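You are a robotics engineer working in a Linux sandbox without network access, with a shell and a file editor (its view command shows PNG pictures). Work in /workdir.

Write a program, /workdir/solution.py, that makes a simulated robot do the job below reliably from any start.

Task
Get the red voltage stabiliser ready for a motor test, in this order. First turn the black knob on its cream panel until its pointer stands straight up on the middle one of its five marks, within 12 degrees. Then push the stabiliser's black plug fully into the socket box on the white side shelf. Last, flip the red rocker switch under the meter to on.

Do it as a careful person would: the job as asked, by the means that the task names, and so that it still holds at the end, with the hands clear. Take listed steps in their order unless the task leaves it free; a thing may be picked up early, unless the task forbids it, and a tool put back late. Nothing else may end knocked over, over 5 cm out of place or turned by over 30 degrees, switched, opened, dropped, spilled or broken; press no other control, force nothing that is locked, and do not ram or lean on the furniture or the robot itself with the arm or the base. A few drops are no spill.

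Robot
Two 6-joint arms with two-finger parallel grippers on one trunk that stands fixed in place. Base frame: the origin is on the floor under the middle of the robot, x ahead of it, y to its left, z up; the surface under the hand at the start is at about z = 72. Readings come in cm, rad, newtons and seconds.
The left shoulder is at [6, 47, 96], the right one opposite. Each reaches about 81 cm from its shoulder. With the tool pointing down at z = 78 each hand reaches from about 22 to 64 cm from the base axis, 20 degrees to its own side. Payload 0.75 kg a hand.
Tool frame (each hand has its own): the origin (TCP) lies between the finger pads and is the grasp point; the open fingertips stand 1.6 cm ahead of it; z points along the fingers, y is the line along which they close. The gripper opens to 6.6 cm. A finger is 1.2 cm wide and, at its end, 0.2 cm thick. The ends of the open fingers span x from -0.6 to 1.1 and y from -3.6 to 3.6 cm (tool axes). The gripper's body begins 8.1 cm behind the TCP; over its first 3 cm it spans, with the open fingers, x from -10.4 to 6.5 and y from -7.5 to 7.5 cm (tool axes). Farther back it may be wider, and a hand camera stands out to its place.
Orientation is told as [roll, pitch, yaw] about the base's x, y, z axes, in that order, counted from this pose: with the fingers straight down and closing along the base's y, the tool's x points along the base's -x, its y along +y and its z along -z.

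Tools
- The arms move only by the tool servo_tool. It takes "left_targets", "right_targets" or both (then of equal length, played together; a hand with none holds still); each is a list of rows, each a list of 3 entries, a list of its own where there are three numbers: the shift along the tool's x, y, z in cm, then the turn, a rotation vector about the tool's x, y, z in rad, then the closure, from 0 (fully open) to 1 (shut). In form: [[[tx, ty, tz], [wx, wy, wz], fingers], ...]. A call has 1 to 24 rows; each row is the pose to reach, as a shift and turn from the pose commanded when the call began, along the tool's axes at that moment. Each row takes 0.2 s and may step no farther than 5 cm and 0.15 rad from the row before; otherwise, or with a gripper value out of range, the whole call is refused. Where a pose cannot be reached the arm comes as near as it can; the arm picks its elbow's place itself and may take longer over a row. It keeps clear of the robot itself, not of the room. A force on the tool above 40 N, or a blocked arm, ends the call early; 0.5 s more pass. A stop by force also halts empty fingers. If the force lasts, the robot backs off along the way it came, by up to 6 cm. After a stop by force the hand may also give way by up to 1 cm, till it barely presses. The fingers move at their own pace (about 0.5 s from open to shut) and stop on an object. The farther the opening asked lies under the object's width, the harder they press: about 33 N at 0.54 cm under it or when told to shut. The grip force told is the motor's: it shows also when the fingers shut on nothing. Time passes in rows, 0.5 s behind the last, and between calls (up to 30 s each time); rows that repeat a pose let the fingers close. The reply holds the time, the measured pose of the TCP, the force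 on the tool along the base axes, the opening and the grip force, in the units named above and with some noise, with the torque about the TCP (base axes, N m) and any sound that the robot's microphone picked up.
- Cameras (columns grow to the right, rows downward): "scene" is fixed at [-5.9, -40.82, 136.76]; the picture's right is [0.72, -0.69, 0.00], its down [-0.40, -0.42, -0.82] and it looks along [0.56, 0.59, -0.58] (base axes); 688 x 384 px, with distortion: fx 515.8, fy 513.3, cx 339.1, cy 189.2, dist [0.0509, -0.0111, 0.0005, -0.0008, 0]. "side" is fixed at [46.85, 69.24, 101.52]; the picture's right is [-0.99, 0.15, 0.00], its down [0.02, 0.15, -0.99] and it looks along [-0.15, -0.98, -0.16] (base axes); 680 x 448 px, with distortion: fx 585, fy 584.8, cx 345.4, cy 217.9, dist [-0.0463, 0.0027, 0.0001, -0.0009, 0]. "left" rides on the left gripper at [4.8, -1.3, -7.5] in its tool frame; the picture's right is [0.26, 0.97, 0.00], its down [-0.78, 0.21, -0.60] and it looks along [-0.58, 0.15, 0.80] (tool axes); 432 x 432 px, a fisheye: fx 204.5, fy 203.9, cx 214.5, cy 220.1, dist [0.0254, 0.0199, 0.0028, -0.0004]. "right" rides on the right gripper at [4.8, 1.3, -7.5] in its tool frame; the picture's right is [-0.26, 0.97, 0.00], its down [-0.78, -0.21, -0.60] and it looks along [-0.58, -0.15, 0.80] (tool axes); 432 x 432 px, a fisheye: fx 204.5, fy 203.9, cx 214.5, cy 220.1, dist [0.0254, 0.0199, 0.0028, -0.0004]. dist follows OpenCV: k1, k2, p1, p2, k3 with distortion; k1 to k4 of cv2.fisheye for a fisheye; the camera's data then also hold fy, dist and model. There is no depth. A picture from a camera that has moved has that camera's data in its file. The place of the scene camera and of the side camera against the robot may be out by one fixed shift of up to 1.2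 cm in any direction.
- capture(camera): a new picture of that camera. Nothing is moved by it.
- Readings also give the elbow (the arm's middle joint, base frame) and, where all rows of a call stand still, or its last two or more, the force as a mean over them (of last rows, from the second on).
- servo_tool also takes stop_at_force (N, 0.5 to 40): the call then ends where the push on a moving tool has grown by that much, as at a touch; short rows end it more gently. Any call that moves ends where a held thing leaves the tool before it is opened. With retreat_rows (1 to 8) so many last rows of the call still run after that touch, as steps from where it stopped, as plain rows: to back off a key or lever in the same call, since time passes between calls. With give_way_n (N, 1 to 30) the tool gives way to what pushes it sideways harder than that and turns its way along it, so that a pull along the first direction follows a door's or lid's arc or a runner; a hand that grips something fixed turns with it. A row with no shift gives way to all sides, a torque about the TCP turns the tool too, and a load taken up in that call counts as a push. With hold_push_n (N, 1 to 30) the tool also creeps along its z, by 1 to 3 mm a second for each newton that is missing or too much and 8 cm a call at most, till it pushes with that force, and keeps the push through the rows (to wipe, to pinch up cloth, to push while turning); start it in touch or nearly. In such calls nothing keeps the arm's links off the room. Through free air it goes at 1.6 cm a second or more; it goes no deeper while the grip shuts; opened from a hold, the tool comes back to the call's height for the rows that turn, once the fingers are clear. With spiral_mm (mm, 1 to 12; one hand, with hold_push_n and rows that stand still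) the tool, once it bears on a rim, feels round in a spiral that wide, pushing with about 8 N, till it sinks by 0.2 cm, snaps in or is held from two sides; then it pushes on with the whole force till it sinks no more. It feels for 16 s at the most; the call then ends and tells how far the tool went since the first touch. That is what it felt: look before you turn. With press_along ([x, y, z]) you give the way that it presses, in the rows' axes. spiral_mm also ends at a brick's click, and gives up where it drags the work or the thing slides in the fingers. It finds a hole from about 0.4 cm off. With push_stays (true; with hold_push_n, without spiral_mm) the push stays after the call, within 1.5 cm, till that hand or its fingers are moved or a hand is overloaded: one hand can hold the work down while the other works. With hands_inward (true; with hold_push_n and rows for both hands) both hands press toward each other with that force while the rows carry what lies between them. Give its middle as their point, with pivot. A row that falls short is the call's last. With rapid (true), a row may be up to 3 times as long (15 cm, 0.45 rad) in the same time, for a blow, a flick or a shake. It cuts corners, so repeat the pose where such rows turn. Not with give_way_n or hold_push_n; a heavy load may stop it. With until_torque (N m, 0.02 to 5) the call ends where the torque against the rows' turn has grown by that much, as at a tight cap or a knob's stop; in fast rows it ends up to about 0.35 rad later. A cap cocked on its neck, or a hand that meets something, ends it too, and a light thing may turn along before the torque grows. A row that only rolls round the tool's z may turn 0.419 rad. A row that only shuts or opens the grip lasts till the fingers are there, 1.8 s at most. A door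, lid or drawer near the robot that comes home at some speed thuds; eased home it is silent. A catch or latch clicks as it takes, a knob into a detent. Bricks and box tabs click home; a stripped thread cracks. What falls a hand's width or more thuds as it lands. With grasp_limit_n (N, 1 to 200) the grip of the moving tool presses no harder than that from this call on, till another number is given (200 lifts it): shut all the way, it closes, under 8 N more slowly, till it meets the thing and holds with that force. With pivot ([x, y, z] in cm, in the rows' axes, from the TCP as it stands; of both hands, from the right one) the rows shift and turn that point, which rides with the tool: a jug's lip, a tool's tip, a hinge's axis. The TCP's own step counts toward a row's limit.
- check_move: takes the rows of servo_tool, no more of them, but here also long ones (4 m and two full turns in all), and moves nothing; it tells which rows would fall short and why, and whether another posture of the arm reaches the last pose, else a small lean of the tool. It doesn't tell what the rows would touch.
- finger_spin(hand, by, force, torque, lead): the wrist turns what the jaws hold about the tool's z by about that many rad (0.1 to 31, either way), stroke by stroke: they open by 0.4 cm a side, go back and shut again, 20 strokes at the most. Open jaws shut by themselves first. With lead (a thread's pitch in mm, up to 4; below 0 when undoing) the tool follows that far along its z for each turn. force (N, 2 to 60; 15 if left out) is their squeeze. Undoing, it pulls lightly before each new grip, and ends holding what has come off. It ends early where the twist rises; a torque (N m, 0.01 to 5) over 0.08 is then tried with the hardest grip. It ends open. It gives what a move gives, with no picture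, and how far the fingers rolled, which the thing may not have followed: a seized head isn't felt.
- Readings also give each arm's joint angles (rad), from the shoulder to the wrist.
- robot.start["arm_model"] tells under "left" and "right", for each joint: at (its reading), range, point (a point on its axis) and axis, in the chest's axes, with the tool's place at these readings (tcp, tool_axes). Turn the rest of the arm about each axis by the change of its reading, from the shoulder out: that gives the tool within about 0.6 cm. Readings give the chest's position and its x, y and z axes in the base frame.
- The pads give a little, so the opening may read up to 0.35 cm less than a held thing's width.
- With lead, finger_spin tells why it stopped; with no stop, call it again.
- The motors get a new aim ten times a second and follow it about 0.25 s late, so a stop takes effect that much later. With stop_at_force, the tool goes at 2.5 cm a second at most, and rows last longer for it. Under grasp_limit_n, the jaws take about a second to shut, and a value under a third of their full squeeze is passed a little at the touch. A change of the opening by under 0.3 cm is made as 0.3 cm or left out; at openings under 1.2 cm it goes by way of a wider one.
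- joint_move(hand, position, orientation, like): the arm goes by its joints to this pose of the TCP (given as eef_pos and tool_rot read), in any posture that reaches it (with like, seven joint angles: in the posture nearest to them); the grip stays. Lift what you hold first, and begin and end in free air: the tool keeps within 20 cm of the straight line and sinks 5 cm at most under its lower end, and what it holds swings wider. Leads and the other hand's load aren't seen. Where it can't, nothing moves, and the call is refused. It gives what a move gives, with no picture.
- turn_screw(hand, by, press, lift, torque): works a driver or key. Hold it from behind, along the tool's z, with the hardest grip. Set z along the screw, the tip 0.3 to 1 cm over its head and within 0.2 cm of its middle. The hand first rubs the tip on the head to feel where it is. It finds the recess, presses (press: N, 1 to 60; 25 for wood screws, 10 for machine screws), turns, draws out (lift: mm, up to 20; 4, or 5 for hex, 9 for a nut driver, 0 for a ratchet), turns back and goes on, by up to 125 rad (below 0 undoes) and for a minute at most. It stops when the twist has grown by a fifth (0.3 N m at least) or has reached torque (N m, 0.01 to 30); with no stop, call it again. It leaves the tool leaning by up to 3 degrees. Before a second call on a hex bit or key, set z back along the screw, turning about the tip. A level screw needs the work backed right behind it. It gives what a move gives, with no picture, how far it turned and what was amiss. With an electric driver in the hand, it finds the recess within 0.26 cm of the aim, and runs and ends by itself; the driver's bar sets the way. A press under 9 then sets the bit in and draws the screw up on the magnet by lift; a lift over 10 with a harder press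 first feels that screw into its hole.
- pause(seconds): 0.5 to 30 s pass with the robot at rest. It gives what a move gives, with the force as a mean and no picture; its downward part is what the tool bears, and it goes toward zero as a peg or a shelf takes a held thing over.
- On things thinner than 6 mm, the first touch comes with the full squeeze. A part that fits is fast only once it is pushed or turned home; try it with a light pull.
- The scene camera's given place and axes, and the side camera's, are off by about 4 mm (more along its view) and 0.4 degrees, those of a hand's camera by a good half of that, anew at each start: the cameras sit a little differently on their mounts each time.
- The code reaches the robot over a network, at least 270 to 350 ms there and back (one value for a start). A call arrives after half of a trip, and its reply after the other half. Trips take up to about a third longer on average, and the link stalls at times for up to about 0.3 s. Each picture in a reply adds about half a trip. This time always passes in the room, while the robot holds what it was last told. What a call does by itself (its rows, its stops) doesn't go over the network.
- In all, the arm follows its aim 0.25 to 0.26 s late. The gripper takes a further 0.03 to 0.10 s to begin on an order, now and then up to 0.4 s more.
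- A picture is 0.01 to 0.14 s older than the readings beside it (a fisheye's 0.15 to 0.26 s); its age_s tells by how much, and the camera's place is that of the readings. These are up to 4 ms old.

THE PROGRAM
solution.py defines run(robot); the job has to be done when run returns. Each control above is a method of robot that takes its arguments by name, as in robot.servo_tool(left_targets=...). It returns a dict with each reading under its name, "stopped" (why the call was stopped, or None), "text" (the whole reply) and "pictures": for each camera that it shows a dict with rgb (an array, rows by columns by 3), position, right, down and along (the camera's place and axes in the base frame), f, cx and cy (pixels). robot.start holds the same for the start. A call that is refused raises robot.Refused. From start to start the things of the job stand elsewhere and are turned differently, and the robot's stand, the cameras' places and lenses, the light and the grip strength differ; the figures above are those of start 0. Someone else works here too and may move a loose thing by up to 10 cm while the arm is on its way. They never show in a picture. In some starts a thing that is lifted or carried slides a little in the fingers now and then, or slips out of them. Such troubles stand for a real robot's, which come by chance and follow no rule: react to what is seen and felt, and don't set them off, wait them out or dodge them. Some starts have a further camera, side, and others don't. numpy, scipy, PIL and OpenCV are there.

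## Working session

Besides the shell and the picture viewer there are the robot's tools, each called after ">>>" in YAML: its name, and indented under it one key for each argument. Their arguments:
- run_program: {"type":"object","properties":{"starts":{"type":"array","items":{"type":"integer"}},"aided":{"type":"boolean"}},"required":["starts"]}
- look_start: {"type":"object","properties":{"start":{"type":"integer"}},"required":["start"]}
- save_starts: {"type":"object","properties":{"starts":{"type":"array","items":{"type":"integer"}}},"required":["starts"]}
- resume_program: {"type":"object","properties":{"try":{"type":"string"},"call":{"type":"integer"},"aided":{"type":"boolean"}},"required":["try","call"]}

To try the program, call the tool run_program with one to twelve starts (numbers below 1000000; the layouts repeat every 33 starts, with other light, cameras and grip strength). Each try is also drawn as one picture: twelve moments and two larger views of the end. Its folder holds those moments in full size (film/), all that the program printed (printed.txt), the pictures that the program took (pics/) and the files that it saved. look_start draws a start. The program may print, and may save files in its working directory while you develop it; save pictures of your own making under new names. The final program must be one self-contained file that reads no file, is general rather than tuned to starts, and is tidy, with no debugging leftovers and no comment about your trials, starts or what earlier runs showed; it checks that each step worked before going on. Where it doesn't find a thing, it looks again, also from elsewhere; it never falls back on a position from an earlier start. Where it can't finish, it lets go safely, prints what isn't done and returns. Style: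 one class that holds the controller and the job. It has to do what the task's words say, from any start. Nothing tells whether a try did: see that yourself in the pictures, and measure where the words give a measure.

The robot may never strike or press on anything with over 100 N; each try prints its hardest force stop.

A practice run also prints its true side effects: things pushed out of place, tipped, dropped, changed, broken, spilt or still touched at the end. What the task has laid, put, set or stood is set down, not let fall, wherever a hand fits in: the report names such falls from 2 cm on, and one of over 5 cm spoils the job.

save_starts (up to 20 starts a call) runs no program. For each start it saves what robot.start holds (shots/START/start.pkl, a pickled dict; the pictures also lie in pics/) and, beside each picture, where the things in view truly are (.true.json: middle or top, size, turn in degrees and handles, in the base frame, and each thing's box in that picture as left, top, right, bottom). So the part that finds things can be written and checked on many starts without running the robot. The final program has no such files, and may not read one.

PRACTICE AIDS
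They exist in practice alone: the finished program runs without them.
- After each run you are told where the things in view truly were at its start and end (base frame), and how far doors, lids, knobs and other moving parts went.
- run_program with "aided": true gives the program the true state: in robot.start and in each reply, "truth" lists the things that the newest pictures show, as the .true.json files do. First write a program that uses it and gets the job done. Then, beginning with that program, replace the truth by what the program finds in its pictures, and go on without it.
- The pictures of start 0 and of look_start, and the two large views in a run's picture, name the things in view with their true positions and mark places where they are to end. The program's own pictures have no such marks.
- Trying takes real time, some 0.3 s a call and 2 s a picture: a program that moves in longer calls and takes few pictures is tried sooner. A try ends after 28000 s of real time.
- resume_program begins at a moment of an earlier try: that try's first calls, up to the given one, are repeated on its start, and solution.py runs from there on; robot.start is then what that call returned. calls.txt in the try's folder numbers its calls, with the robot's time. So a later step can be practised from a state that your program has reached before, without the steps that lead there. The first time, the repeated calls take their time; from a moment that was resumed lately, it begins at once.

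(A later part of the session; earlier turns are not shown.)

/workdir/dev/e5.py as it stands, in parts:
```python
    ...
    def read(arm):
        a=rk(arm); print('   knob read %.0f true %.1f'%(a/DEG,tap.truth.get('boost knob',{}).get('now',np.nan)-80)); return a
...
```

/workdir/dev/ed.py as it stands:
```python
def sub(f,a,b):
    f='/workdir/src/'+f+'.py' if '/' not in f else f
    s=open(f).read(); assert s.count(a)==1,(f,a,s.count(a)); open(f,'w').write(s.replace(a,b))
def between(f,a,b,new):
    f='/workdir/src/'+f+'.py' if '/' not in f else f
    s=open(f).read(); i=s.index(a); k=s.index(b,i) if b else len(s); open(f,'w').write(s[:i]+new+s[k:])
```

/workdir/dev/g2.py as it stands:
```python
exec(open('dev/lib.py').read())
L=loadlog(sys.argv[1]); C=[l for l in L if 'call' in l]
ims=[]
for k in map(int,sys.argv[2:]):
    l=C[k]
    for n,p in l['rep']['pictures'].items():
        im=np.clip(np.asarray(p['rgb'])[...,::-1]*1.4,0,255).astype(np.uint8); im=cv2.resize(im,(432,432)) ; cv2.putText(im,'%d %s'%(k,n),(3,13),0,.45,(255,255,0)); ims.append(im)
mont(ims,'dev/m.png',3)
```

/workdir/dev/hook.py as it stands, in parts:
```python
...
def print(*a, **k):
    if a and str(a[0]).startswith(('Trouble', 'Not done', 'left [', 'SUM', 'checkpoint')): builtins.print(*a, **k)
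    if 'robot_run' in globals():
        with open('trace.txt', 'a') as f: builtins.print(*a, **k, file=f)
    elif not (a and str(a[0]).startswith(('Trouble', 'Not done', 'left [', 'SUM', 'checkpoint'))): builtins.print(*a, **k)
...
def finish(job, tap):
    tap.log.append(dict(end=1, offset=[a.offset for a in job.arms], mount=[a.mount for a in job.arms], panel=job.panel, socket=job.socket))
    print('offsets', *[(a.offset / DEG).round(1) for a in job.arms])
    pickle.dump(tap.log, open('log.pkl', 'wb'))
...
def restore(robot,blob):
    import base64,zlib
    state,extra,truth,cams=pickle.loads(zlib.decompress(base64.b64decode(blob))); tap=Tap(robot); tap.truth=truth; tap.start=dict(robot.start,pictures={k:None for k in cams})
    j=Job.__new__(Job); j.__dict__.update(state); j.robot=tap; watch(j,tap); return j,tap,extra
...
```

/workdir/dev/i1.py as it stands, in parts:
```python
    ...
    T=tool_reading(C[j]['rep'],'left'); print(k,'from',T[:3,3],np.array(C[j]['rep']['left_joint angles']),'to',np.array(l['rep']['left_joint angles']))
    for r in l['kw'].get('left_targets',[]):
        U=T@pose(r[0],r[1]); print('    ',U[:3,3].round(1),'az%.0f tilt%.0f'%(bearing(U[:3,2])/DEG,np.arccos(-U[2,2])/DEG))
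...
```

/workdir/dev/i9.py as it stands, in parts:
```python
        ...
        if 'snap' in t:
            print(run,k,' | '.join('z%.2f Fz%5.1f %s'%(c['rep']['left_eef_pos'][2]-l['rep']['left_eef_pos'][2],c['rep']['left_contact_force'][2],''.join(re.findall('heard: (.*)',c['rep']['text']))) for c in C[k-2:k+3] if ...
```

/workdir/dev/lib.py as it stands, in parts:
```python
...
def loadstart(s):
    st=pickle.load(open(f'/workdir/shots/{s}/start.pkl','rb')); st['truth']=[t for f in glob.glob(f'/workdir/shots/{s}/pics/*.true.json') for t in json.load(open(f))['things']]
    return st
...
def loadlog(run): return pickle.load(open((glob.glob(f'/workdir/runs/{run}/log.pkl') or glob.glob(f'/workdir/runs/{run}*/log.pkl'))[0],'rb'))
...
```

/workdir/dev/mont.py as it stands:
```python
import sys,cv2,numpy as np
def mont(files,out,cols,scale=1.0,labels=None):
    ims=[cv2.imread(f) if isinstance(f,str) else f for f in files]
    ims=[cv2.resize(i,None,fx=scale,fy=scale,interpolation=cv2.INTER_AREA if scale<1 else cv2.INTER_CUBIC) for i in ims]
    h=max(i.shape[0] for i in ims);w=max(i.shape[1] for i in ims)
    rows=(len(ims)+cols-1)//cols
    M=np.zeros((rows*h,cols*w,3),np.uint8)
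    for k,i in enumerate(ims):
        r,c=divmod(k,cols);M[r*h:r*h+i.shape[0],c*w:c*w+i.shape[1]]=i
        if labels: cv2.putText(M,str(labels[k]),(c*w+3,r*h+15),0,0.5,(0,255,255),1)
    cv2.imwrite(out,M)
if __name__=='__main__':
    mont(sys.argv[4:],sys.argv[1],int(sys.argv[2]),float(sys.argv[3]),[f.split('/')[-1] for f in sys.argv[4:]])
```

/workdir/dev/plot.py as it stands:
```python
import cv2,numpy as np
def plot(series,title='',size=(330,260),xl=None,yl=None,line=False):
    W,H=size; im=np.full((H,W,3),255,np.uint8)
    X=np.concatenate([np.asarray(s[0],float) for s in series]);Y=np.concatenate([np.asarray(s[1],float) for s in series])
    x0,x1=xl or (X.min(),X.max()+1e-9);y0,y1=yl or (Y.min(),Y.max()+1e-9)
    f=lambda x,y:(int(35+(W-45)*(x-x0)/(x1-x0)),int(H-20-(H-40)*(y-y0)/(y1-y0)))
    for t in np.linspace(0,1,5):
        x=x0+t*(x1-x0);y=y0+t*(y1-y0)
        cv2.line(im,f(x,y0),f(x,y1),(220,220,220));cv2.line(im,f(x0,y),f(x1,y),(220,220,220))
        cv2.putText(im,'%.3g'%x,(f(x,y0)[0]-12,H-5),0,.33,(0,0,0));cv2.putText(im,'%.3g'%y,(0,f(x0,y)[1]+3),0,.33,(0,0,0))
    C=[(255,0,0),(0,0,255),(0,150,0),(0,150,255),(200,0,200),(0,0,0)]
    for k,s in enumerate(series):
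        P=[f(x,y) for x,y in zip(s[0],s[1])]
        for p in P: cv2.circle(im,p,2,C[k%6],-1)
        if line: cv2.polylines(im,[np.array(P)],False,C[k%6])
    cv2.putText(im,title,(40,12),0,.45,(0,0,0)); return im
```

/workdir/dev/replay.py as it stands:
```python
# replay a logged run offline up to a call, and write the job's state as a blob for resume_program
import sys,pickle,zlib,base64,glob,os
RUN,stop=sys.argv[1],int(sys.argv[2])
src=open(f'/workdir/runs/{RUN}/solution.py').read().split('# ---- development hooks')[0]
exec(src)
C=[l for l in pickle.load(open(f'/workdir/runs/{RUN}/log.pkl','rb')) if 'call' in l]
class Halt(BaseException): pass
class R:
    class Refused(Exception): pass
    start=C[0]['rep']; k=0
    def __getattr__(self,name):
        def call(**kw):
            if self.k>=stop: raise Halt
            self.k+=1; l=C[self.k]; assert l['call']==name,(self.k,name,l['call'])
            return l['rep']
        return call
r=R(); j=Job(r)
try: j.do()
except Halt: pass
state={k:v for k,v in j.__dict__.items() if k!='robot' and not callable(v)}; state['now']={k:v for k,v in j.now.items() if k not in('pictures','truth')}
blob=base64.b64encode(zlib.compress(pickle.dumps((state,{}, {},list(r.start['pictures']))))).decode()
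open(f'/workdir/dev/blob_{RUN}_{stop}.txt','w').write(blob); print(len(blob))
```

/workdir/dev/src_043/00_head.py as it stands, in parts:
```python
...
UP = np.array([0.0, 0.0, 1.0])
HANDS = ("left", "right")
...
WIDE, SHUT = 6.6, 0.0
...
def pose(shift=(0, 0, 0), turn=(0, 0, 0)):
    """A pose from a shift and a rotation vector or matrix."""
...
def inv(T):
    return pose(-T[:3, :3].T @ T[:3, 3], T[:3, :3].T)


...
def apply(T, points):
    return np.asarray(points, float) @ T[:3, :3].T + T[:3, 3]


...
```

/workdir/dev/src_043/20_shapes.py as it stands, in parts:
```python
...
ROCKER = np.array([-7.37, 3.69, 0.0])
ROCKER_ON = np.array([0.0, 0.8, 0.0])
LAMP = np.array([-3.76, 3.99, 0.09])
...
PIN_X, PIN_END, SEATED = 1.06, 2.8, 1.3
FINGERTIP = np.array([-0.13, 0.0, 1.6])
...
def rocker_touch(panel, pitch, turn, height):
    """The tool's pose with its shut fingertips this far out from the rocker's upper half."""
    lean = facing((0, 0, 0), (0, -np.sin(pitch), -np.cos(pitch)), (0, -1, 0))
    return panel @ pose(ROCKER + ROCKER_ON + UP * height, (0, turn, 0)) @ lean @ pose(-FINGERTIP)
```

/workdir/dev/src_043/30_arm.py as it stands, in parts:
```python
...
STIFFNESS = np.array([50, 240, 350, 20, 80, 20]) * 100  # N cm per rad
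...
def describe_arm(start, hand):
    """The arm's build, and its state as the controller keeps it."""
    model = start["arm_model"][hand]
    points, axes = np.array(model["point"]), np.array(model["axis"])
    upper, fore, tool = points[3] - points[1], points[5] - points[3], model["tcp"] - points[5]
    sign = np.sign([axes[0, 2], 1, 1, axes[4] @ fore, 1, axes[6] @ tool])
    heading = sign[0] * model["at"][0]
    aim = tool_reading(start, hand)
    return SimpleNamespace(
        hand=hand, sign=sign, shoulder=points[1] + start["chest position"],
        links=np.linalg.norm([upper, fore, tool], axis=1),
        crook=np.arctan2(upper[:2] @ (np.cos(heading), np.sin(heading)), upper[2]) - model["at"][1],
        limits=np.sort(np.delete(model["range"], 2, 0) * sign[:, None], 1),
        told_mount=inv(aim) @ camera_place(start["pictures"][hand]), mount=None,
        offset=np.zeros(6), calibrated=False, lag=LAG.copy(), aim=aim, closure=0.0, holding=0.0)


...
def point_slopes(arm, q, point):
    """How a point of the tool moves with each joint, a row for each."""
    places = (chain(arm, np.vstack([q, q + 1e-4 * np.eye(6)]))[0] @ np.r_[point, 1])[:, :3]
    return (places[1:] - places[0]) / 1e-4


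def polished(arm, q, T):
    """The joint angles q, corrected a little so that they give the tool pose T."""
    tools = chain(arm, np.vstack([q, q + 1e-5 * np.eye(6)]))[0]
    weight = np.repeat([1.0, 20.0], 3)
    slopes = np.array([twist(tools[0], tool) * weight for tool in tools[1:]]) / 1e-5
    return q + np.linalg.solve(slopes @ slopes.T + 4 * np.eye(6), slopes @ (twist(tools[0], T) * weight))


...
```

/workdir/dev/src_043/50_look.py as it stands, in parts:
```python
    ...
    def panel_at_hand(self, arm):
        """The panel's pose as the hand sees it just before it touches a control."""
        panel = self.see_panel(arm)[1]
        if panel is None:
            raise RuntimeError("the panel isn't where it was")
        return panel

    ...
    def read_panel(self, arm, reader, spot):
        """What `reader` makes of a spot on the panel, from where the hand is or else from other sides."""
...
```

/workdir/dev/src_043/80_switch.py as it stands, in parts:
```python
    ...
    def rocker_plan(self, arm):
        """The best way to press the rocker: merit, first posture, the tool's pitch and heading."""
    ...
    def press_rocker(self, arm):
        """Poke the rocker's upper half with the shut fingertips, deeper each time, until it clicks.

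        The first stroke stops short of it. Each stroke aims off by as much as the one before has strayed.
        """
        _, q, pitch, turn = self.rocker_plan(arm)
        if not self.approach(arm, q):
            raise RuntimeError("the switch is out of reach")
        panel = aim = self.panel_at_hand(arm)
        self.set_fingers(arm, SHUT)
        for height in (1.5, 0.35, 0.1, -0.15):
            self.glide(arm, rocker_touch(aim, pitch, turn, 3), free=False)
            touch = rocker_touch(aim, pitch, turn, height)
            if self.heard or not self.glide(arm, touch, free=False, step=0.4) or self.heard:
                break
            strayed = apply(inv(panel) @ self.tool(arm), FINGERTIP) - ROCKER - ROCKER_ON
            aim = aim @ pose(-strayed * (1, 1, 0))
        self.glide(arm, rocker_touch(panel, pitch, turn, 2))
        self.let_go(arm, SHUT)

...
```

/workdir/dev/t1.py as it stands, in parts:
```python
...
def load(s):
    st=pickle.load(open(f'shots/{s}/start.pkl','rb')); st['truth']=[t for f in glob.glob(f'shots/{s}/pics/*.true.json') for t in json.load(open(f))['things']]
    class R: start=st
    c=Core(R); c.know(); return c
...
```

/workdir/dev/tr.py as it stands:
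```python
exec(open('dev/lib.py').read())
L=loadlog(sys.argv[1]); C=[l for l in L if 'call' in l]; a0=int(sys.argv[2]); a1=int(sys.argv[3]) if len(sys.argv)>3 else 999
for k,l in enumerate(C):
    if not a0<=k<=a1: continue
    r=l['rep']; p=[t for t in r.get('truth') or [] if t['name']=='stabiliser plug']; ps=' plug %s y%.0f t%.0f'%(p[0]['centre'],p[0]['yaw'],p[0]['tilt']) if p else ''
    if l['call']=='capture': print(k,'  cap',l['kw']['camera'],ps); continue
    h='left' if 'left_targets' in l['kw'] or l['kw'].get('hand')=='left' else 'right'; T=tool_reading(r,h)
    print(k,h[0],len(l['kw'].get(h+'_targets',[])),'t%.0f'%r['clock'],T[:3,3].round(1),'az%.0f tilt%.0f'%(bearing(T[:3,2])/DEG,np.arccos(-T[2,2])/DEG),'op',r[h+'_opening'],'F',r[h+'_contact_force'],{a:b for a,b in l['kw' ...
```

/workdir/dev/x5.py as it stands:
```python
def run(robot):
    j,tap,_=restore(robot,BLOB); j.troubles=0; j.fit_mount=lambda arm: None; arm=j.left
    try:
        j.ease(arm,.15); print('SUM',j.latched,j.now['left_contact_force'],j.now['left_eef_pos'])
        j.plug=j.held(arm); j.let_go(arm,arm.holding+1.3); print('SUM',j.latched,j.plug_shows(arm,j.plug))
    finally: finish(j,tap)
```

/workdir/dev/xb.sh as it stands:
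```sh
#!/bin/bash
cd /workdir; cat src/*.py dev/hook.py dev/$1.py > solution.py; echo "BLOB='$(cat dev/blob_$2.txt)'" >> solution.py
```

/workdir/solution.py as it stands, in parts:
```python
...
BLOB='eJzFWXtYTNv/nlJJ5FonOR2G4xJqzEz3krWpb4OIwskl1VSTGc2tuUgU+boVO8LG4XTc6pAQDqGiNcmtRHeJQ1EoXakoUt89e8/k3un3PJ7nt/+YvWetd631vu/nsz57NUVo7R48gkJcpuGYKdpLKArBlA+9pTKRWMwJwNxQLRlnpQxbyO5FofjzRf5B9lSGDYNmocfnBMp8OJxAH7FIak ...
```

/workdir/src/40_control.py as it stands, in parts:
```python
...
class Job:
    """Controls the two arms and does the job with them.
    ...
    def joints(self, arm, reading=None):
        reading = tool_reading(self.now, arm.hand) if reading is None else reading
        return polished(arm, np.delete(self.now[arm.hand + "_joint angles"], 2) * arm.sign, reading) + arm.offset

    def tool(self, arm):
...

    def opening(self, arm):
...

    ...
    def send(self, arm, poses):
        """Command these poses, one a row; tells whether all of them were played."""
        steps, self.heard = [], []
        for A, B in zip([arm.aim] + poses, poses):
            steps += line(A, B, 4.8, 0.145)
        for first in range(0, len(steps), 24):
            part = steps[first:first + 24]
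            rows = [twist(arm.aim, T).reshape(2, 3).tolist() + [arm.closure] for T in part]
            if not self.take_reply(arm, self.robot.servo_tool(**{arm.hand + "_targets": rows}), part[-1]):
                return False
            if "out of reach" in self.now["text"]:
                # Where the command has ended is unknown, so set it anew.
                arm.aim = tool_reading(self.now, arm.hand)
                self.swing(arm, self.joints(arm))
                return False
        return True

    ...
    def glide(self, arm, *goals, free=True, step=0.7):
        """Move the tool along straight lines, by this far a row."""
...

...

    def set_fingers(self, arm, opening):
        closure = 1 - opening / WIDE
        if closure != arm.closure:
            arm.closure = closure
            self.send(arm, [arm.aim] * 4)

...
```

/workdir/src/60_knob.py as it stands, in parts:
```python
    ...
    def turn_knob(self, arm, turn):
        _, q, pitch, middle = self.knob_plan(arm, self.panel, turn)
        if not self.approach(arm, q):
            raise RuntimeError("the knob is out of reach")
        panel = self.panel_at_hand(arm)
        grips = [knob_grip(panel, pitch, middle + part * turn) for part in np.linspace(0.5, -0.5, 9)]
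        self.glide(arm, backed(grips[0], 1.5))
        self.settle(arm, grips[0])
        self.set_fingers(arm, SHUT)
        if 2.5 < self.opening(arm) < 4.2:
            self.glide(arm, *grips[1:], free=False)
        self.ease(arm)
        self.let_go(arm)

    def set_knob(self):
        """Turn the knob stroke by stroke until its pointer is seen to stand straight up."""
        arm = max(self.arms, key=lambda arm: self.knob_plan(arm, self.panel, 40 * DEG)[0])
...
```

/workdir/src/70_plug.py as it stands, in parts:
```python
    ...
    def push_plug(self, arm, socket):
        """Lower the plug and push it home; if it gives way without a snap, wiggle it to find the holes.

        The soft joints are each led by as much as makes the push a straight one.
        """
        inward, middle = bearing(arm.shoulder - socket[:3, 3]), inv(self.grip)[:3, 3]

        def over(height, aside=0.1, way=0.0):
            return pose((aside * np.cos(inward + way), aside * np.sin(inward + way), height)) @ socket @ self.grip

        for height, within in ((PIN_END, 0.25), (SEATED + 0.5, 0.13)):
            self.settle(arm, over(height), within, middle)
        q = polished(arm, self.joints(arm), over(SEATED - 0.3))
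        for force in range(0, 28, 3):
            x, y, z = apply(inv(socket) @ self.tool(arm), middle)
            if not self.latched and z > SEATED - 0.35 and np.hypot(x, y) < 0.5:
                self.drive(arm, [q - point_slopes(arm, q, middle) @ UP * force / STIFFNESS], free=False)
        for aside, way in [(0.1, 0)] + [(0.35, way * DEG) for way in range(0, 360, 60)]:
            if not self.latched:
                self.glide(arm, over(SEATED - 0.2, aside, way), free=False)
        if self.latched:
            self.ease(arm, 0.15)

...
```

>>> resume_program:
  try: "043_start479"
  call: 70

```text
start 479: the program ran to its end; ended at 179 s after 5 calls; force stops 0; side effects: none; picture: runs/045_start479/film.png
truly, at the start (base frame, cm): boost knob middle [40.1, 12.3, 79.6], turned to 0.0 degrees (shut 0.0, open 160.0); stabiliser plug middle [28.6, 25.6, 74.0], turned 75.0 degrees; socket middle [31.0, 40.0, 72.5], turned 90.0 degrees; stabiliser switch middle [39.5, 23.9, 75.6], turned to -12.0 degrees (shut -12.0, open 12.0); wiping rag middle [43.4, -57.7, 72.3], its own corners [[49.5, -64.1, 72.3], [48.4, -51.2, 72.3], [37.6, -51.5, 72.4], [38.7, -64.4, 72.3]], 100% lying open; shallow liner tin middle [43.5, -44.0, 73.1], turned 90.0 degrees; fan rotor middle [52.6, -50.5, 74.3], turned -180.0 degrees; rewound round stator middle [57.0, -57.0, 73.8], turned 90.0 degrees; steel varnish cup middle [43.5, -73.0, 75.1], turned 90.0 degrees; fibre slot wedge middle [42.7, -36.5, 72.1], turned 96.0 degrees; fibre slot wedge middle [40.8, -36.1, 72.1], turned 104.0 degrees; fibre slot wedge middle [44.6, -36.1, 72.1], turned 88.0 degrees; fibre slot wedge middle [46.5, -36.5, 72.1], turned 80.0 degrees; motor shell middle [58.0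, -71.0, 73.4], turned 90.0 degrees; ball bearing middle [43.5, -31.5, 72.5], turned 90.0 degrees; open varnish tin middle [43.5, -84.0, 76.3], turned 90.0 degrees
truly, at the end (base frame, cm): boost knob middle [40.1, 12.2, 79.6], turned to 80.0 degrees (shut 0.0, open 160.0); stabiliser plug middle [30.5, 40.4, 73.8], turned -178.0 degrees; socket middle [31.0, 40.0, 72.5], turned 90.0 degrees; stabiliser switch middle [39.5, 23.8, 75.6], turned to -12.0 degrees (shut -12.0, open 12.0); stabiliser cord middle [39.5, 39.0, 72.2]; voltage stabiliser middle [55.1, 17.8, 80.6], turned 95.0 degrees; fibre slot wedge middle [40.8, -36.1, 72.1], turned 104.0 degrees; fibre slot wedge middle [42.7, -36.5, 72.1], turned 96.0 degrees; shallow liner tin middle [43.5, -44.0, 73.1], turned 90.0 degrees; ball bearing middle [43.5, -31.5, 72.5], turned 90.0 degrees; ball bearing middle [42.3, -27.3, 72.5], turned 90.0 degrees; insulation film square middle [40.7, -22.2, 72.0], its own corners [[42.2, -22.8, 72.0], [41.4, -20.7, 72.0], [39.2, -21.6, 72.0], [40.0, -23.7, 72.0]], 100% lying open; insulation film square middle [44.5, -23.0, 72.0], its own corners [[45.0, -24.6, 72.0], [46.1, -22.6, 72.0], [44.0, -21.4, 72.0], [42.9, -23.4, 72.0]], 100% lying open; insulation film square middle [40.7, -18.6, 72.0], its own corners [[42.4, -18.8, 72.0], [40.9, -17.0, 72.0], [39.0, -18.4, 72.0], [40.5, -20.2, 72.0]], 100% lying open; wiping rag middle [43.4, -57.7, 72.3], its own corners [[49.5, -64.1, 72.3], [48.4, -51.2, 72.3], [37.6, -51.5, 72.4], [38.7, -64.4, 72.3]], 100% lying open; insulation film square middle [44.5, -19.4, 72.0], its own corners [[45.4, -20.8, 72.0], [45.9, -18.5, 72.0], [43.6, -18.0, 72.0], [43.1, -20.2, 72.0]], 100% lying open
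truly, parts that move: boost knob turns from 0 (shut) to 160 (open) degrees: 0 at the start, 0 to 80 on the way, 80 at the end; stabiliser switch turns from -12 (shut) to 12 (open) degrees: -12 at the start, -12 to -12 on the way, -12 at the end; lighter button slides from 0 (shut) to 4 (open) mm: -0 at the start, -0 to -0 on the way, -0 at the end
SUM True [-2.1, -0.7, 11.8] [30.84, 38.97, 75.56]
SUM False True
```

```bash
cd /workdir && python dev/tr.py 045_start479 0 10 | cut -c1-140; python - <<'E'
exec(open('dev/lib.py').read())
C=[l for l in loadlog('043_start479') if 'call' in l]
for k in range(60,74):
    r=C[k]['rep']
    if 'left_ft_torque' in r: print(k,r['left_contact_force'],r['left_ft_torque'],np.round(r['left_tool_rot'],3), r['left_opening'], r['left_grasp_force'])
print(C[70]['rep']['text']); print(C[71]['rep']['text'])
C=[l for l in loadlog('045_start479') if 'call' in l]
for k in range(0,5):
    r=C[k]['rep']
    if 'left_ft_torque' in r: print(k,r['left_contact_force'],r['left_ft_torque'],np.round(r['left_tool_rot'],3))
E
python dev/g2.py 045_start479 5
```

```text
0 r 0 t171 [ 26.9 -38.1 103.8] az23 tilt15 op 6.59 F [0.1, 0.0, 0.5]  ['heard: snap'] 
1 l 3 t173 [30.8 39.  75.6] az-1 tilt30 op 3.3 F [-2.1, -0.7, 11.8]   
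2 l 4 t174 [30.8 39.  75.6] az-1 tilt30 op 3.3 F [-2.7, -0.8, 12.8]   
3 l 8 t177 [29.  38.9 79. ] az-1 tilt30 op 3.3 F [8.7, -6.0, -9.6]  ['heard: pop'] 
4 l 4 t179 [28.8 38.8 79. ] az-2 tilt30 op 6.59 F [7.4, -6.9, -6.0]   
5   cap left 
61 [4.4, -3.9, 5.1] [-0.06, 0.39, 0.02] [ 0.01 -0.52 -0.05] 3.3 32.8
62 [6.6, -7.0, -10.7] [0.0, 0.05, -0.05] [ 0.01 -0.53 -0.05] 3.3 32.5
63 [-2.1, -0.6, 7.3] [-0.08, 0.41, 0.02] [ 0.01 -0.53 -0.04] 3.3 32.9
64 [-4.9, 3.2, 9.0] [-0.01, 0.44, 0.06] [ 0.01 -0.52 -0.04] 3.3 32.8
65 [5.0, -2.0, 4.8] [-0.01, -0.06, 0.06] [ 0.01 -0.52 -0.04] 3.3 32.4
66 [-3.5, 2.3, 5.2] [0.04, -0.33, -0.03] [ 0.01 -0.52 -0.04] 3.3 32.5
67 [-6.4, 5.0, 13.3] [0.01, 0.47, 0.03] [ 0.01 -0.52 -0.04] 3.3 32.9
68 [2.5, 1.0, 8.1] [-0.02, -0.27, 0.0] [ 0.01 -0.52 -0.04] 3.3 33.3
69 [7.9, -2.5, 14.4] [-0.05, 0.45, 0.02] [ 0.01 -0.52 -0.04] 3.3 33.2
70 [6.1, -1.5, 4.2] [-0.06, -0.55, 0.03] [ 0.01 -0.51 -0.04] 3.3 32.9
71 [3.6, -2.7, -2.6] [0.0, 0.43, 0.05] [ 0.01 -0.51 -0.04] 3.3 32.9
72 [2.8, -1.3, -2.0] [-0.01, 0.38, 0.02] [ 0.01 -0.52 -0.05] 4.58 0.0
73 [9.0, -4.4, -6.2] [-0.04, 0.13, 0.03] [ 0.01 -0.52 -0.04] 4.59 0.1
clock: 171.3
left_eef_pos: [30.79, 38.98, 75.59]
left_tool_rot: [0.014, -0.513, -0.044]
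left_contact_force: [6.1, -1.5, 4.2]
left_mean force: [4.62, -1.8, 9.43]
left_ft_torque: [-0.06, -0.55, 0.03]
left_opening: 3.3
left_grasp_force: 32.9
left_joint angles: [0.483, 0.3, 0.0, 2.763, 0.543, -0.443, -0.108]
left_elbow: [18.9, 40.21, 122.88]
right_eef_pos: [26.92, -38.13, 103.82]
right_tool_rot: [-0.002, -0.255, 0.4]
right_contact_force: [-0.4, -1.2, 0.2]
right_mean force: [0.1, 0.14, 0.0]
right_ft_torque: [-0.02, 0.03, -0.01]
right_opening: 6.59
right_grasp_force: 0.1
right_joint angles: [0.401, -0.611, 0.0, 2.21, -0.002, 1.288, 0.002]
right_elbow: [-5.3, -51.8, 123.99]
left joints allow a turn about the tool's z of: [1.92, -2.094]
chest position: [0.03, -0.01, 96.01]
chest axes: [[1.0, 0.0, -0.0003], [0.0, 1.0, 0.0001], [0.0003, -0.0001, 1.0]]
heard: snap
clock: 172.8
left_eef_pos: [30.82, 38.95, 75.57]
left_tool_rot: [0.012, -0.513, -0.044]
left_contact_force: [3.6, -2.7, -2.6]
left_mean force: [3.52, -1.79, -3.89]
left_ft_torque: [0.0, 0.43, 0.05]
left_opening: 3.3
left_grasp_force: 32.9
left_joint angles: [0.483, 0.3, 0.0, 2.761, 0.538, -0.443, -0.106]
left_elbow: [18.9, 40.21, 122.88]
right_eef_pos: [26.92, -38.13, 103.82]
right_tool_rot: [-0.002, -0.255, 0.4]
right_contact_force: [0.1, 1.3, -0.3]
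right_mean force: [0.25, -0.25, 0.15]
right_ft_torque: [0.02, 0.0, 0.01]
right_opening: 6.59
right_grasp_force: 0.1
right_joint angles: [0.401, -0.611, 0.0, 2.21, -0.002, 1.288, 0.002]
right_elbow: [-5.3, -51.8, 123.99]
left joints allow a turn about the tool's z of: [2.094, -2.269]
chest position: [-0.0, 0.0, 96.01]
chest axes: [[1.0, 0.0, 0.0], [0.0, 1.0, 0.0], [0.0, 0.0, 1.0]]
heard: pop
0 [4.5, -2.4, 3.7] [-0.07, -0.53, 0.01] [ 0.01 -0.51 -0.04]
1 [-2.1, -0.7, 11.8] [0.03, 0.4, 0.12] [ 0.01 -0.52 -0.04]
2 [-2.7, -0.8, 12.8] [0.08, 0.38, 0.19] [ 0.01 -0.52 -0.04]
3 [8.7, -6.0, -9.6] [0.16, -0.34, 0.0] [ 0.01 -0.52 -0.04]
4 [7.4, -6.9, -6.0] [-0.03, 0.18, 0.0] [ 0.01 -0.52 -0.05]
```

View /workdir/dev/m.png

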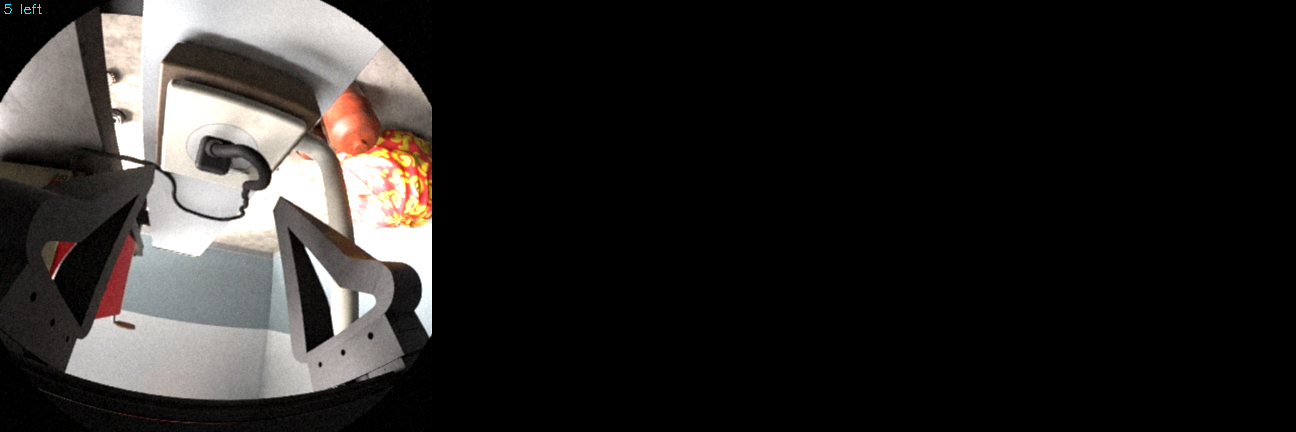

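```bash
cd /workdir && sed -i 's/arm=j.left$/arm=j.left; arm.holding=3.3/' dev/x5.py && dev/xb.sh x5 043_start479_70; grep -n "holding=3.3" solution.py
```

```text
1691:    j,tap,_=restore(robot,BLOB); j.troubles=0; j.fit_mount=lambda arm: None; arm=j.left; arm.holding=3.3
```

>>> resume_program:
  try: "043_start479"
  call: 70

```text
start 479: the program ran to its end; ended at 180 s after 5 calls; force stops 0; side effects: none; picture: runs/046_start479/film.png
truly, at the start (base frame, cm): boost knob middle [40.1, 12.3, 79.6], turned to 0.0 degrees (shut 0.0, open 160.0); stabiliser plug middle [28.6, 25.6, 74.0], turned 75.0 degrees; socket middle [31.0, 40.0, 72.5], turned 90.0 degrees; stabiliser switch middle [39.5, 23.9, 75.6], turned to -12.0 degrees (shut -12.0, open 12.0); wiping rag middle [43.4, -57.7, 72.3], its own corners [[49.5, -64.1, 72.3], [48.4, -51.2, 72.3], [37.6, -51.5, 72.4], [38.7, -64.4, 72.3]], 100% lying open; shallow liner tin middle [43.5, -44.0, 73.1], turned 90.0 degrees; fan rotor middle [52.6, -50.5, 74.3], turned -180.0 degrees; rewound round stator middle [57.0, -57.0, 73.8], turned 90.0 degrees; steel varnish cup middle [43.5, -73.0, 75.1], turned 90.0 degrees; fibre slot wedge middle [42.7, -36.5, 72.1], turned 96.0 degrees; fibre slot wedge middle [40.8, -36.1, 72.1], turned 104.0 degrees; fibre slot wedge middle [44.6, -36.1, 72.1], turned 88.0 degrees; fibre slot wedge middle [46.5, -36.5, 72.1], turned 80.0 degrees; motor shell middle [58.0, -71.0, 73.4], turned 90.0 degrees; ball bearing middle [43.5, -31.5, 72.5], turned 90.0 degrees; open varnish tin middle [43.5, -84.0, 76.3], turned 90.0 degrees
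truly, at the end (base frame, cm): boost knob middle [40.1, 12.2, 79.6], turned to 80.0 degrees (shut 0.0, open 160.0); stabiliser plug middle [30.1, 40.0, 73.9], turned -89.0 degrees; socket middle [31.0, 40.0, 72.5], turned 90.0 degrees; stabiliser switch middle [39.5, 23.8, 75.6], turned to -12.0 degrees (shut -12.0, open 12.0); stabiliser cord middle [38.6, 39.3, 72.9]; voltage stabiliser middle [55.1, 17.8, 80.6], turned 95.0 degrees; fibre slot wedge middle [40.8, -36.1, 72.1], turned 104.0 degrees; fibre slot wedge middle [42.7, -36.5, 72.1], turned 96.0 degrees; shallow liner tin middle [43.5, -44.0, 73.1], turned 90.0 degrees; ball bearing middle [43.5, -31.5, 72.5], turned 90.0 degrees; ball bearing middle [42.3, -27.3, 72.5], turned 90.0 degrees; insulation film square middle [40.7, -22.2, 72.0], its own corners [[42.2, -22.8, 72.0], [41.4, -20.7, 72.0], [39.2, -21.6, 72.0], [40.0, -23.7, 72.0]], 100% lying open; insulation film square middle [44.5, -23.0, 72.0], its own corners [[45.0, -24.6, 72.0], [46.1, -22.6, 72.0], [44.0, -21.4, 72.0], [42.9, -23.4, 72.0]], 100% lying open; insulation film square middle [40.7, -18.6, 72.0], its own corners [[42.4, -18.8, 72.0], [40.9, -17.0, 72.0], [39.0, -18.4, 72.0], [40.5, -20.2, 72.0]], 100% lying open; wiping rag middle [43.4, -57.7, 72.3], its own corners [[49.5, -64.1, 72.3], [48.4, -51.2, 72.3], [37.6, -51.5, 72.4], [38.7, -64.4, 72.3]], 100% lying open; insulation film square middle [44.5, -19.4, 72.0], its own corners [[45.4, -20.8, 72.0], [45.9, -18.5, 72.0], [43.6, -18.0, 72.0], [43.1, -20.2, 72.0]], 100% lying open
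truly, parts that move: boost knob turns from 0 (shut) to 160 (open) degrees: 0 at the start, 0 to 80 on the way, 80 at the end; stabiliser switch turns from -12 (shut) to 12 (open) degrees: -12 at the start, -12 to -12 on the way, -12 at the end; voltmeter needle turns from 0 (shut) to 90 (open) degrees: -0 at the start, -0 to -0 on the way, -0 at the end
SUM True [-2.1, -0.7, 11.8] [30.84, 38.97, 75.56]
SUM True True
```

```bash
cd /workdir && cat > dev/j1.py <<'E'
exec(open('dev/lib.py').read())
first=sys.argv[1] if len(sys.argv)>1 else '037'
for d in sorted(glob.glob('runs/0*/log.pkl')):
    run=d.split('/')[1]
    if run<first: continue
    L=pickle.load(open(d,'rb')); C=[l for l in L if 'call' in l]; e=L[-1]
    if e.get('panel') is None: continue
    j=Job(SimpleNamespace(start=dict(C[0]['rep'],arm_model=loadstart(0)['arm_model']))) if 'arm_model' not in C[0]['rep'] else Job(SimpleNamespace(start=C[0]['rep']))
    for a,o in zip(j.arms,e['offset']): a.offset=o
    out=[]
    for k,l in enumerate(C):
        if l['call']!='servo_tool': continue
        h='left' if 'left_targets' in l['kw'] else 'right'; a=j.arms[HANDS.index(h)]; j.now=l['rep']
        if j.opening(a)>.3: continue
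        p=apply(inv(e['panel'])@j.tool(a),FINGERTIP)-ROCKER
        if p[2]<2.2 and abs(p[0])<3 and abs(p[1])<3:
            out.append('%s(%.2f %.2f %.2f)%s'%(h[0],*p,''.join(re.findall('heard: (.*)',l['rep']['text']))))
    print(run,' '.join(out))
E
python dev/j1.py
```

```text
037_start201 r(-0.13 1.00 1.43) r(-0.06 0.88 0.54)click r(0.01 0.89 2.08) r(0.00 0.93 2.08)
037_start215 
037_start219 r(-0.07 0.65 1.49) r(-0.14 0.94 0.58)click r(0.10 0.79 1.76) r(-0.03 1.01 1.76)
037_start229 l(-0.13 0.16 1.95) l(-0.11 0.61 0.90)click
037_start230 l(-0.08 0.68 1.57) l(0.05 0.39 0.82)click l(0.13 0.85 2.05) l(0.17 0.85 2.04)
037_start263 l(-0.12 0.73 1.57) l(-0.00 0.18 0.80)click l(0.25 0.81 2.01) l(0.29 0.73 2.11)Traceback (most recent call last):
  File "/workdir/dev/j1.py", line 8, in <module>
    j=Job(SimpleNamespace(start=dict(C[0]['rep'],arm_model=loadstart(0)['arm_model']))) if 'arm_model' not in C[0]['rep'] else Job(SimpleNamespace(start=C[0]['rep']))
                                                                                                                               ~~~^^^^^^^^^^^^^^^^^^^^^^^^^^^^^^^^^^^^
  File "SRC", line 764, in __init__
  File "SRC", line 595, in describe_arm
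KeyError: 'right'
```

```bash
cd /workdir && python - <<'E'
s=open('dev/j1.py').read()
s=s.replace("    if e.get('panel') is None: continue","    if e.get('panel') is None or C[0]['rep']['clock']>1: continue").replace("j=Job(SimpleNamespace(start=dict(C[0]['rep'],arm_model=loadstart(0)['arm_model']))) if 'arm_model' not in C[0]['rep'] else Job","j=Job")
open('dev/j1.py','w').write(s)
E
python dev/j1.py
```

```text
037_start201 r(-0.13 1.00 1.43) r(-0.06 0.88 0.54)click r(0.01 0.89 2.08) r(0.00 0.93 2.08)
037_start215 
037_start219 r(-0.07 0.65 1.49) r(-0.14 0.94 0.58)click r(0.10 0.79 1.76) r(-0.03 1.01 1.76)
037_start229 l(-0.13 0.16 1.95) l(-0.11 0.61 0.90)click
037_start230 l(-0.08 0.68 1.57) l(0.05 0.39 0.82)click l(0.13 0.85 2.05) l(0.17 0.85 2.04)
037_start263 l(-0.12 0.73 1.57) l(-0.00 0.18 0.80)click l(0.25 0.81 2.01) l(0.29 0.73 2.11)
039_start297 r(0.17 0.57 1.47) r(0.05 0.54 0.78) r(-0.10 1.34 0.30)click r(0.10 0.97 1.74) r(0.23 0.87 1.76)
039_start298 r(-0.08 1.11 1.60) r(-0.06 0.68 0.87) r(-0.01 0.86 0.51)click r(-0.07 0.89 1.63) r(-0.06 0.88 1.66)
039_start299 l(-0.01 0.69 1.54) l(0.27 0.75 0.69)click l(0.10 0.93 1.98) l(0.06 0.90 2.02)
039_start301 r(0.10 0.51 1.56) r(0.01 0.71 0.90) r(-0.11 1.02 0.52)click r(0.16 0.99 1.85) r(0.19 0.97 1.86)
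039_start302 r(-0.01 0.77 1.60) r(-0.10 0.82 0.68)click r(-0.06 0.74 1.79) r(-0.04 0.75 1.79)
039_start303 l(-0.06 0.77 1.52) l(0.23 -0.29 0.85)click, click l(-0.09 0.90 2.00) l(-0.08 0.95 1.98) l(0.04 0.80 1.54) l(0.30 -0.13 0.90)click, click l(0.07 0.75 2.06) l(0.05 0.75 2.08) l(-0.02 0.77 1.52) l(0.19 0.28 0.83)click l(0.03 0.78 2.12)
039_start304 r(0.13 0.60 1.47) r(0.03 0.71 0.79) r(-0.08 1.01 0.42)click r(0.02 0.83 1.97) r(0.05 0.80 1.99)
039_start305 r(0.19 0.58 1.39) r(0.04 0.77 0.65)click r(-0.07 0.89 1.86) r(-0.05 0.89 1.87)
039_start306 r(-0.12 0.85 1.52) r(0.04 0.41 0.80) r(0.01 1.01 0.49)click r(-0.02 0.89 1.87) r(-0.07 1.00 1.83)
039_start307 r(0.06 0.68 1.54) r(-0.03 0.75 0.60)click r(-0.11 1.07 2.08) r(-0.06 1.01 2.15)
039_start308 r(0.20 0.48 1.40) r(-0.00 0.89 0.51)click r(0.20 0.84 1.69) r(0.21 0.81 1.73)
039_start314 
041_start333 r(-0.02 1.03 1.53) r(-0.04 0.73 0.89) r(-0.01 1.03 0.54)click r(0.11 0.73 2.18) r(0.14 0.71 2.19)
041_start347 
041_start380 
041_start413 
042_start347 l(-0.15 0.59 1.46) l(0.19 0.66 0.69)click l(-0.10 0.97 1.99) l(-0.14 0.99 1.99)
042_start380 l(0.12 0.97 1.37) l(0.28 0.71 0.67)click l(-0.26 0.58 1.96) l(-0.28 0.60 1.91)
042_start413 l(-0.03 0.83 1.50) l(0.19 0.56 0.74)click l(0.04 0.87 1.94) l(0.08 0.90 1.95)
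043_start342 r(0.09 0.66 1.36) r(-0.06 0.86 0.40)click r(-0.07 1.05 1.69) r(-0.05 1.05 1.69)
043_start343 r(-0.25 1.19 1.40) r(0.10 0.78 0.95) r(0.02 0.95 0.60)click
043_start344 r(0.04 0.62 1.50) r(0.04 0.86 0.49)click r(0.04 0.78 1.68) r(0.01 0.80 1.70)
043_start345 l(0.07 0.82 1.55) l(-0.01 0.47 0.73)click l(0.14 0.98 1.96) l(0.15 0.92 2.02)
043_start346 r(0.12 0.67 1.51) r(0.04 0.72 0.77) r(0.02 1.02 0.47)click r(0.05 0.79 1.97) r(-0.01 0.83 1.99)
043_start348 r(0.37 0.36 1.38) r(-0.03 0.70 0.54)click r(0.07 0.85 1.82) r(0.12 0.83 1.79)
043_start349 l(-0.12 0.94 1.52) l(0.22 0.68 0.68)click l(-0.14 0.62 1.93) l(-0.15 0.64 1.94)
043_start350 r(0.30 0.37 1.39) r(0.03 0.79 0.61)click r(-0.00 0.99 1.66) r(-0.02 1.00 1.66)
043_start446 l(0.07 0.65 1.45) l(0.21 0.76 0.71)click l(-0.06 0.84 2.06) l(-0.05 0.83 2.04)
043_start479 
```

```bash
cd /workdir && python - <<'E'
exec(open('dev/ed.py').read())
sub('40_control','''    def set_fingers(self, arm, opening):''','''    def lean(self, arm, goal, point, force):
        """Push toward a pose close by, with this force on top at a point of the tool.

        The soft joints are each led by as much as makes the push a straight one.
        """
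        q = polished(arm, self.joints(arm), goal)
        self.drive(arm, [q + point_slopes(arm, q, point) @ force / STIFFNESS], free=False)

    def set_fingers(self, arm, opening):''')
sub('70_plug','''        """Lower the plug and push it home; if it gives way without a snap, wiggle it to find the holes.

        The soft joints are each led by as much as makes the push a straight one.
        """
''','''        """Lower the plug and push it home; if it gives way without a snap, wiggle it to find the holes."""
''')
sub('70_plug','''        q = polished(arm, self.joints(arm), over(SEATED - 0.3))
''','')
sub('70_plug','''self.drive(arm, [q - point_slopes(arm, q, middle) @ UP * force / STIFFNESS], free=False)''','''self.lean(arm, over(SEATED - 0.3), middle, -force * UP)''')
between('80_switch','''        """Poke the rocker's''','''        _, q, pitch, turn =''','''        """Set the shut fingertips on the rocker's upper half and push, harder and harder, until it clicks.

        A first stroke stops short of it; the second aims off by as much as the first has strayed.
        """
''')
between('80_switch','''        panel = aim =''','''        self.glide(arm, rocker_touch(panel, pitch, turn, 2))''','''        panel = self.panel_at_hand(arm)
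        self.set_fingers(arm, SHUT)
        self.glide(arm, rocker_touch(panel, pitch, turn, 3), free=False)
        self.glide(arm, rocker_touch(panel, pitch, turn, 1.5), free=False, step=0.4)
        strayed = apply(inv(panel) @ self.tool(arm), FINGERTIP) - ROCKER - ROCKER_ON
        aim = panel @ pose(-strayed * (1, 1, 0))
        self.glide(arm, rocker_touch(aim, pitch, turn, 3), free=False)
        self.glide(arm, rocker_touch(aim, pitch, turn, 0.7), free=False, step=0.4)
        for force in range(0, 16, 2):
            if not self.heard:
                self.lean(arm, rocker_touch(panel, pitch, turn, 0.55), FINGERTIP, -force * panel[:3, 2])
''')
E
python dev/replay.py 039_start303 75; python dev/tr.py 039_start297 64 90 | cut -c1-100; grep -v "fit#" runs/039_start297/trace.txt
cat > dev/x6.py <<'E'
def run(robot):
    j,tap,_=restore(robot,BLOB); j.troubles=0; arm=max(j.arms,key=lambda a:j.rocker_plan(a)[0]); d0=j.drive
    def drive(a,path,free=True):
        r=d0(a,path,free); p=apply(inv(j.panel)@j.tool(a),FINGERTIP)-ROCKER
        if p[2]<2.5: print('SUM',p,j.heard,j.now[a.hand+'_contact_force'])
        return r
    j.drive=drive
    try: j.press_rocker(arm); print('SUM',j.read_panel(arm,lamp_lit,LAMP))
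    finally: finish(j,tap)
E
dev/xb.sh x6 039_start303_75
```

```text
6596
64 l 3 t168 [57.3  5.9 75.8] az-40 tilt42 op 3.33 F [-0.2, 1.1, 19.8]  ['heard: snap'] 
65 l 4 t169 [57.2  6.  75.9] az-40 tilt41 op 3.33 F [-8.4, 5.5, -1.0]   
66 l 4 t171 [57.3  6.  76. ] az-40 tilt42 op 4.7 F [1.8, -0.9, -1.2]   
67 l 8 t174 [55.4  7.5 79. ] az-40 tilt42 op 4.7 F [17.1, -13.8, -9.0]   
68 l 4 t176 [55.4  7.4 79. ] az-40 tilt42 op 6.59 F [10.4, -8.4, -8.7]   
69   cap left 
70 l 20 t182 [ 27.6  38.  103.9] az-24 tilt16 op 6.59 F [10.8, -4.3, 4.1]   
71 r 16 t186 [ 39.1 -10.9  92.5] az-45 tilt38 op 6.59 F [-6.7, -13.5, 0.3]   
72   cap right 
73 r 5 t192 [ 42.2 -13.7  85.2] az-44 tilt49 op 6.59 F [0.5, 3.6, 5.0]   
74   cap right 
75   cap right 
76 r 5 t199 [47.8 -9.9 80.4] az-31 tilt49 op 6.59 F [-11.7, -14.8, 5.5]   
77   cap right 
78 r 4 t204 [48.  -9.8 80.4] az-31 tilt49 op 0.0 F [-9.7, -15.9, 4.3]   
79 r 8 t207 [ 49.1 -10.4  77.2] az-32 tilt49 op 0.0 F [-12.0, -15.2, 7.5]   
80 r 6 t209 [ 50.  -11.5  76.7] az-32 tilt49 op 0.0 F [9.8, 15.6, -8.4]   
81 r 5 t211 [ 49.2 -10.3  77.4] az-32 tilt49 op 0.0 F [-10.7, -18.2, 5.8]   
82 r 9 t214 [ 50.6 -11.8  76.6] az-32 tilt49 op 0.0 F [10.8, 18.6, -10.4]   
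83 r 6 t216 [ 49.1 -10.3  77.4] az-32 tilt49 op 0.0 F [-0.6, -2.2, -6.1]   
84 r 10 t219 [ 51.1 -12.   77.4] az-32 tilt49 op 0.0 F [7.4, 12.8, -6.1]  ['heard: click'] 
85 r 5 t220 [ 49.8 -11.3  77.1] az-32 tilt49 op 0.0 F [2.1, 0.7, 3.3]   
86 r 3 t222 [ 49.7 -11.3  77. ] az-32 tilt49 op 0.0 F [-7.2, -11.3, 0.4]   
87 r 8 t224 [47.  -9.9 79.3] az-32 tilt49 op 0.0 F [11.3, 16.0, -8.6]   
88 r 4 t227 [47.  -9.9 79.4] az-33 tilt49 op 6.59 F [10.9, 18.5, -9.0]   
89   cap right 
90 r 23 t235 [ 26.4 -37.9 103.5] az34 tilt14 op 6.59 F [7.9, 5.0, 6.6]   
> survey call 0
> set_knob call 2
> turn_knob right 0.73 call 7
> turn_knob right 0.7 call 17
> plug_in call 28
> find_plug left call 38
> confirm_plug left call 40
> take_plug left call 42
> push_plug left call 57
> switch_on call 70
> press_rocker right call 75
offsets [ 0.5  0.1 -0.1 -0.   1.1 -0.1] [ 1.6  0.2 -0.6 -2.8 -1.2  1.1]
SUM {'turn_knob': 2, 'find_plug': 1, 'confirm_plug': 1, 'restand_plug': 0, 'take_plug': 1, 'push_plug': 1, 'press_rocker': 1}
```

>>> resume_program:
  try: "039_start303"
  call: 75

```text
start 303: the program ran to its end; ended at 221 s after 13 calls; force stops 0; side effects: none; picture: runs/047_start303/film.png
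truly, at the start (base frame, cm): boost knob middle [44.1, -12.6, 79.6], turned to 0.0 degrees (shut 0.0, open 160.0); stabiliser plug middle [40.5, -4.7, 74.0], turned 175.0 degrees; socket middle [57.3, 13.4, 72.5], turned 45.0 degrees; stabiliser switch middle [51.9, -4.0, 75.6], turned to -12.0 degrees (shut -12.0, open 12.0); voltage stabiliser middle [58.6, -19.3, 80.6], turned 50.0 degrees; purple slot pick middle [44.4, -23.1, 73.0], turned 140.0 degrees; bearing cup middle [41.9, -30.9, 72.8], turned 45.0 degrees; wooden tool handle middle [48.3, -29.1, 73.3], turned 146.0 degrees; stabiliser cord middle [53.0, 9.0, 72.8]; insulation film square middle [25.2, -32.3, 72.0], its own corners [[26.6, -33.2, 72.0], [26.2, -31.0, 72.0], [23.9, -31.4, 72.0], [24.3, -33.7, 72.0]], 100% lying open; steel pin middle [45.1, -37.0, 72.1], turned 45.0 degrees; insulation film square middle [27.4, -35.6, 72.0], its own corners [[27.5, -37.2, 72.0], [29.0, -35.5, 72.0], [27.2, -33.9, 72.0], [25.7, -35.7, 72.0]], 100% lying open; lighter button middle [50.0, -38.9, 72.6], slid to -0.0 (shut 0.0, open 0.4); capacitor with a cream lead middle [55.7, -34.0, 73.5], turned 146.0 degrees; insulation film square middle [22.7, -34.9, 72.0], its own corners [[23.7, -36.2, 72.0], [24.0, -33.9, 72.0], [21.6, -33.6, 72.0], [21.4, -35.9, 72.0]], 100% lying open; insulation film square middle [24.8, -38.1, 72.0], its own corners [[24.5, -39.7, 72.0], [26.4, -38.5, 72.0], [25.2, -36.5, 72.0], [23.2, -37.7, 72.0]], 100% lying open
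truly, at the end (base frame, cm): boost knob middle [44.1, -12.6, 79.6], turned to 80.0 degrees (shut 0.0, open 160.0); stabiliser plug middle [56.6, 14.1, 73.9], turned -134.0 degrees; socket middle [57.3, 13.4, 72.5], turned 45.0 degrees; stabiliser switch middle [51.9, -4.0, 75.8], turned to 12.0 degrees (shut -12.0, open 12.0); voltmeter needle middle [50.0, -5.9, 82.7], turned to 64.6 degrees (shut 0.0, open 90.0); stabiliser cord middle [56.7, 15.6, 71.3]; voltage stabiliser middle [58.6, -19.3, 80.6], turned 50.0 degrees; purple slot pick middle [44.4, -23.1, 73.0], turned 140.0 degrees; wooden tool handle middle [48.3, -29.1, 73.3], turned 146.0 degrees; bearing cup middle [41.9, -30.9, 72.8], turned 45.0 degrees; insulation film square middle [24.8, -38.1, 72.0], its own corners [[24.5, -39.7, 72.0], [26.4, -38.5, 72.0], [25.2, -36.5, 72.0], [23.2, -37.7, 72.0]], 100% lying open; insulation film square middle [27.4, -35.6, 72.0], its own corners [[27.5, -37.2, 72.0], [29.0, -35.5, 72.0], [27.2, -33.9, 72.0], [25.7, -35.7, 72.0]], 100% lying open; insulation film square middle [22.7, -34.9, 72.0], its own corners [[23.7, -36.2, 72.0], [24.0, -33.9, 72.0], [21.6, -33.6, 72.0], [21.4, -35.9, 72.0]], 100% lying open; insulation film square middle [22.3, -40.7, 72.0], its own corners [[21.5, -42.1, 72.0], [23.7, -41.5, 72.0], [23.1, -39.2, 72.0], [20.8, -39.8, 72.0]], 100% lying open; insulation film square middle [25.2, -32.3, 72.0], its own corners [[26.6, -33.2, 72.0], [26.2, -31.0, 72.0], [23.9, -31.4, 72.0], [24.3, -33.7, 72.0]], 100% lying open; insulation film square middle [20.1, -37.4, 72.0], its own corners [[20.8, -38.9, 72.0], [21.7, -36.8, 72.0], [19.5, -35.9, 72.0], [18.6, -38.0, 72.0]], 100% lying open
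truly, parts that move: boost knob turns from 0 (shut) to 160 (open) degrees: 0 at the start, 0 to 80.6 on the way, 80 at the end; stabiliser switch turns from -12 (shut) to 12 (open) degrees: -12 at the start, -12 to 12 on the way, 12 at the end; lighter button slides from 0 (shut) to 4 (open) mm: -0 at the start, -0 to -0 on the way, -0 at the end; voltmeter needle turns from 0 (shut) to 90 (open) degrees: -0 at the start, -0 to 64.6 on the way, 64.6 at the end
SUM [-0.08  0.75  1.6 ] [] [-10.3, 13.0, 9.0]
SUM [0.05 0.7  0.78] ['click'] [-11.2, 13.4, 8.9]
SUM [-0.05  0.98  1.97] [] [11.3, -14.6, -11.9]
SUM True
```

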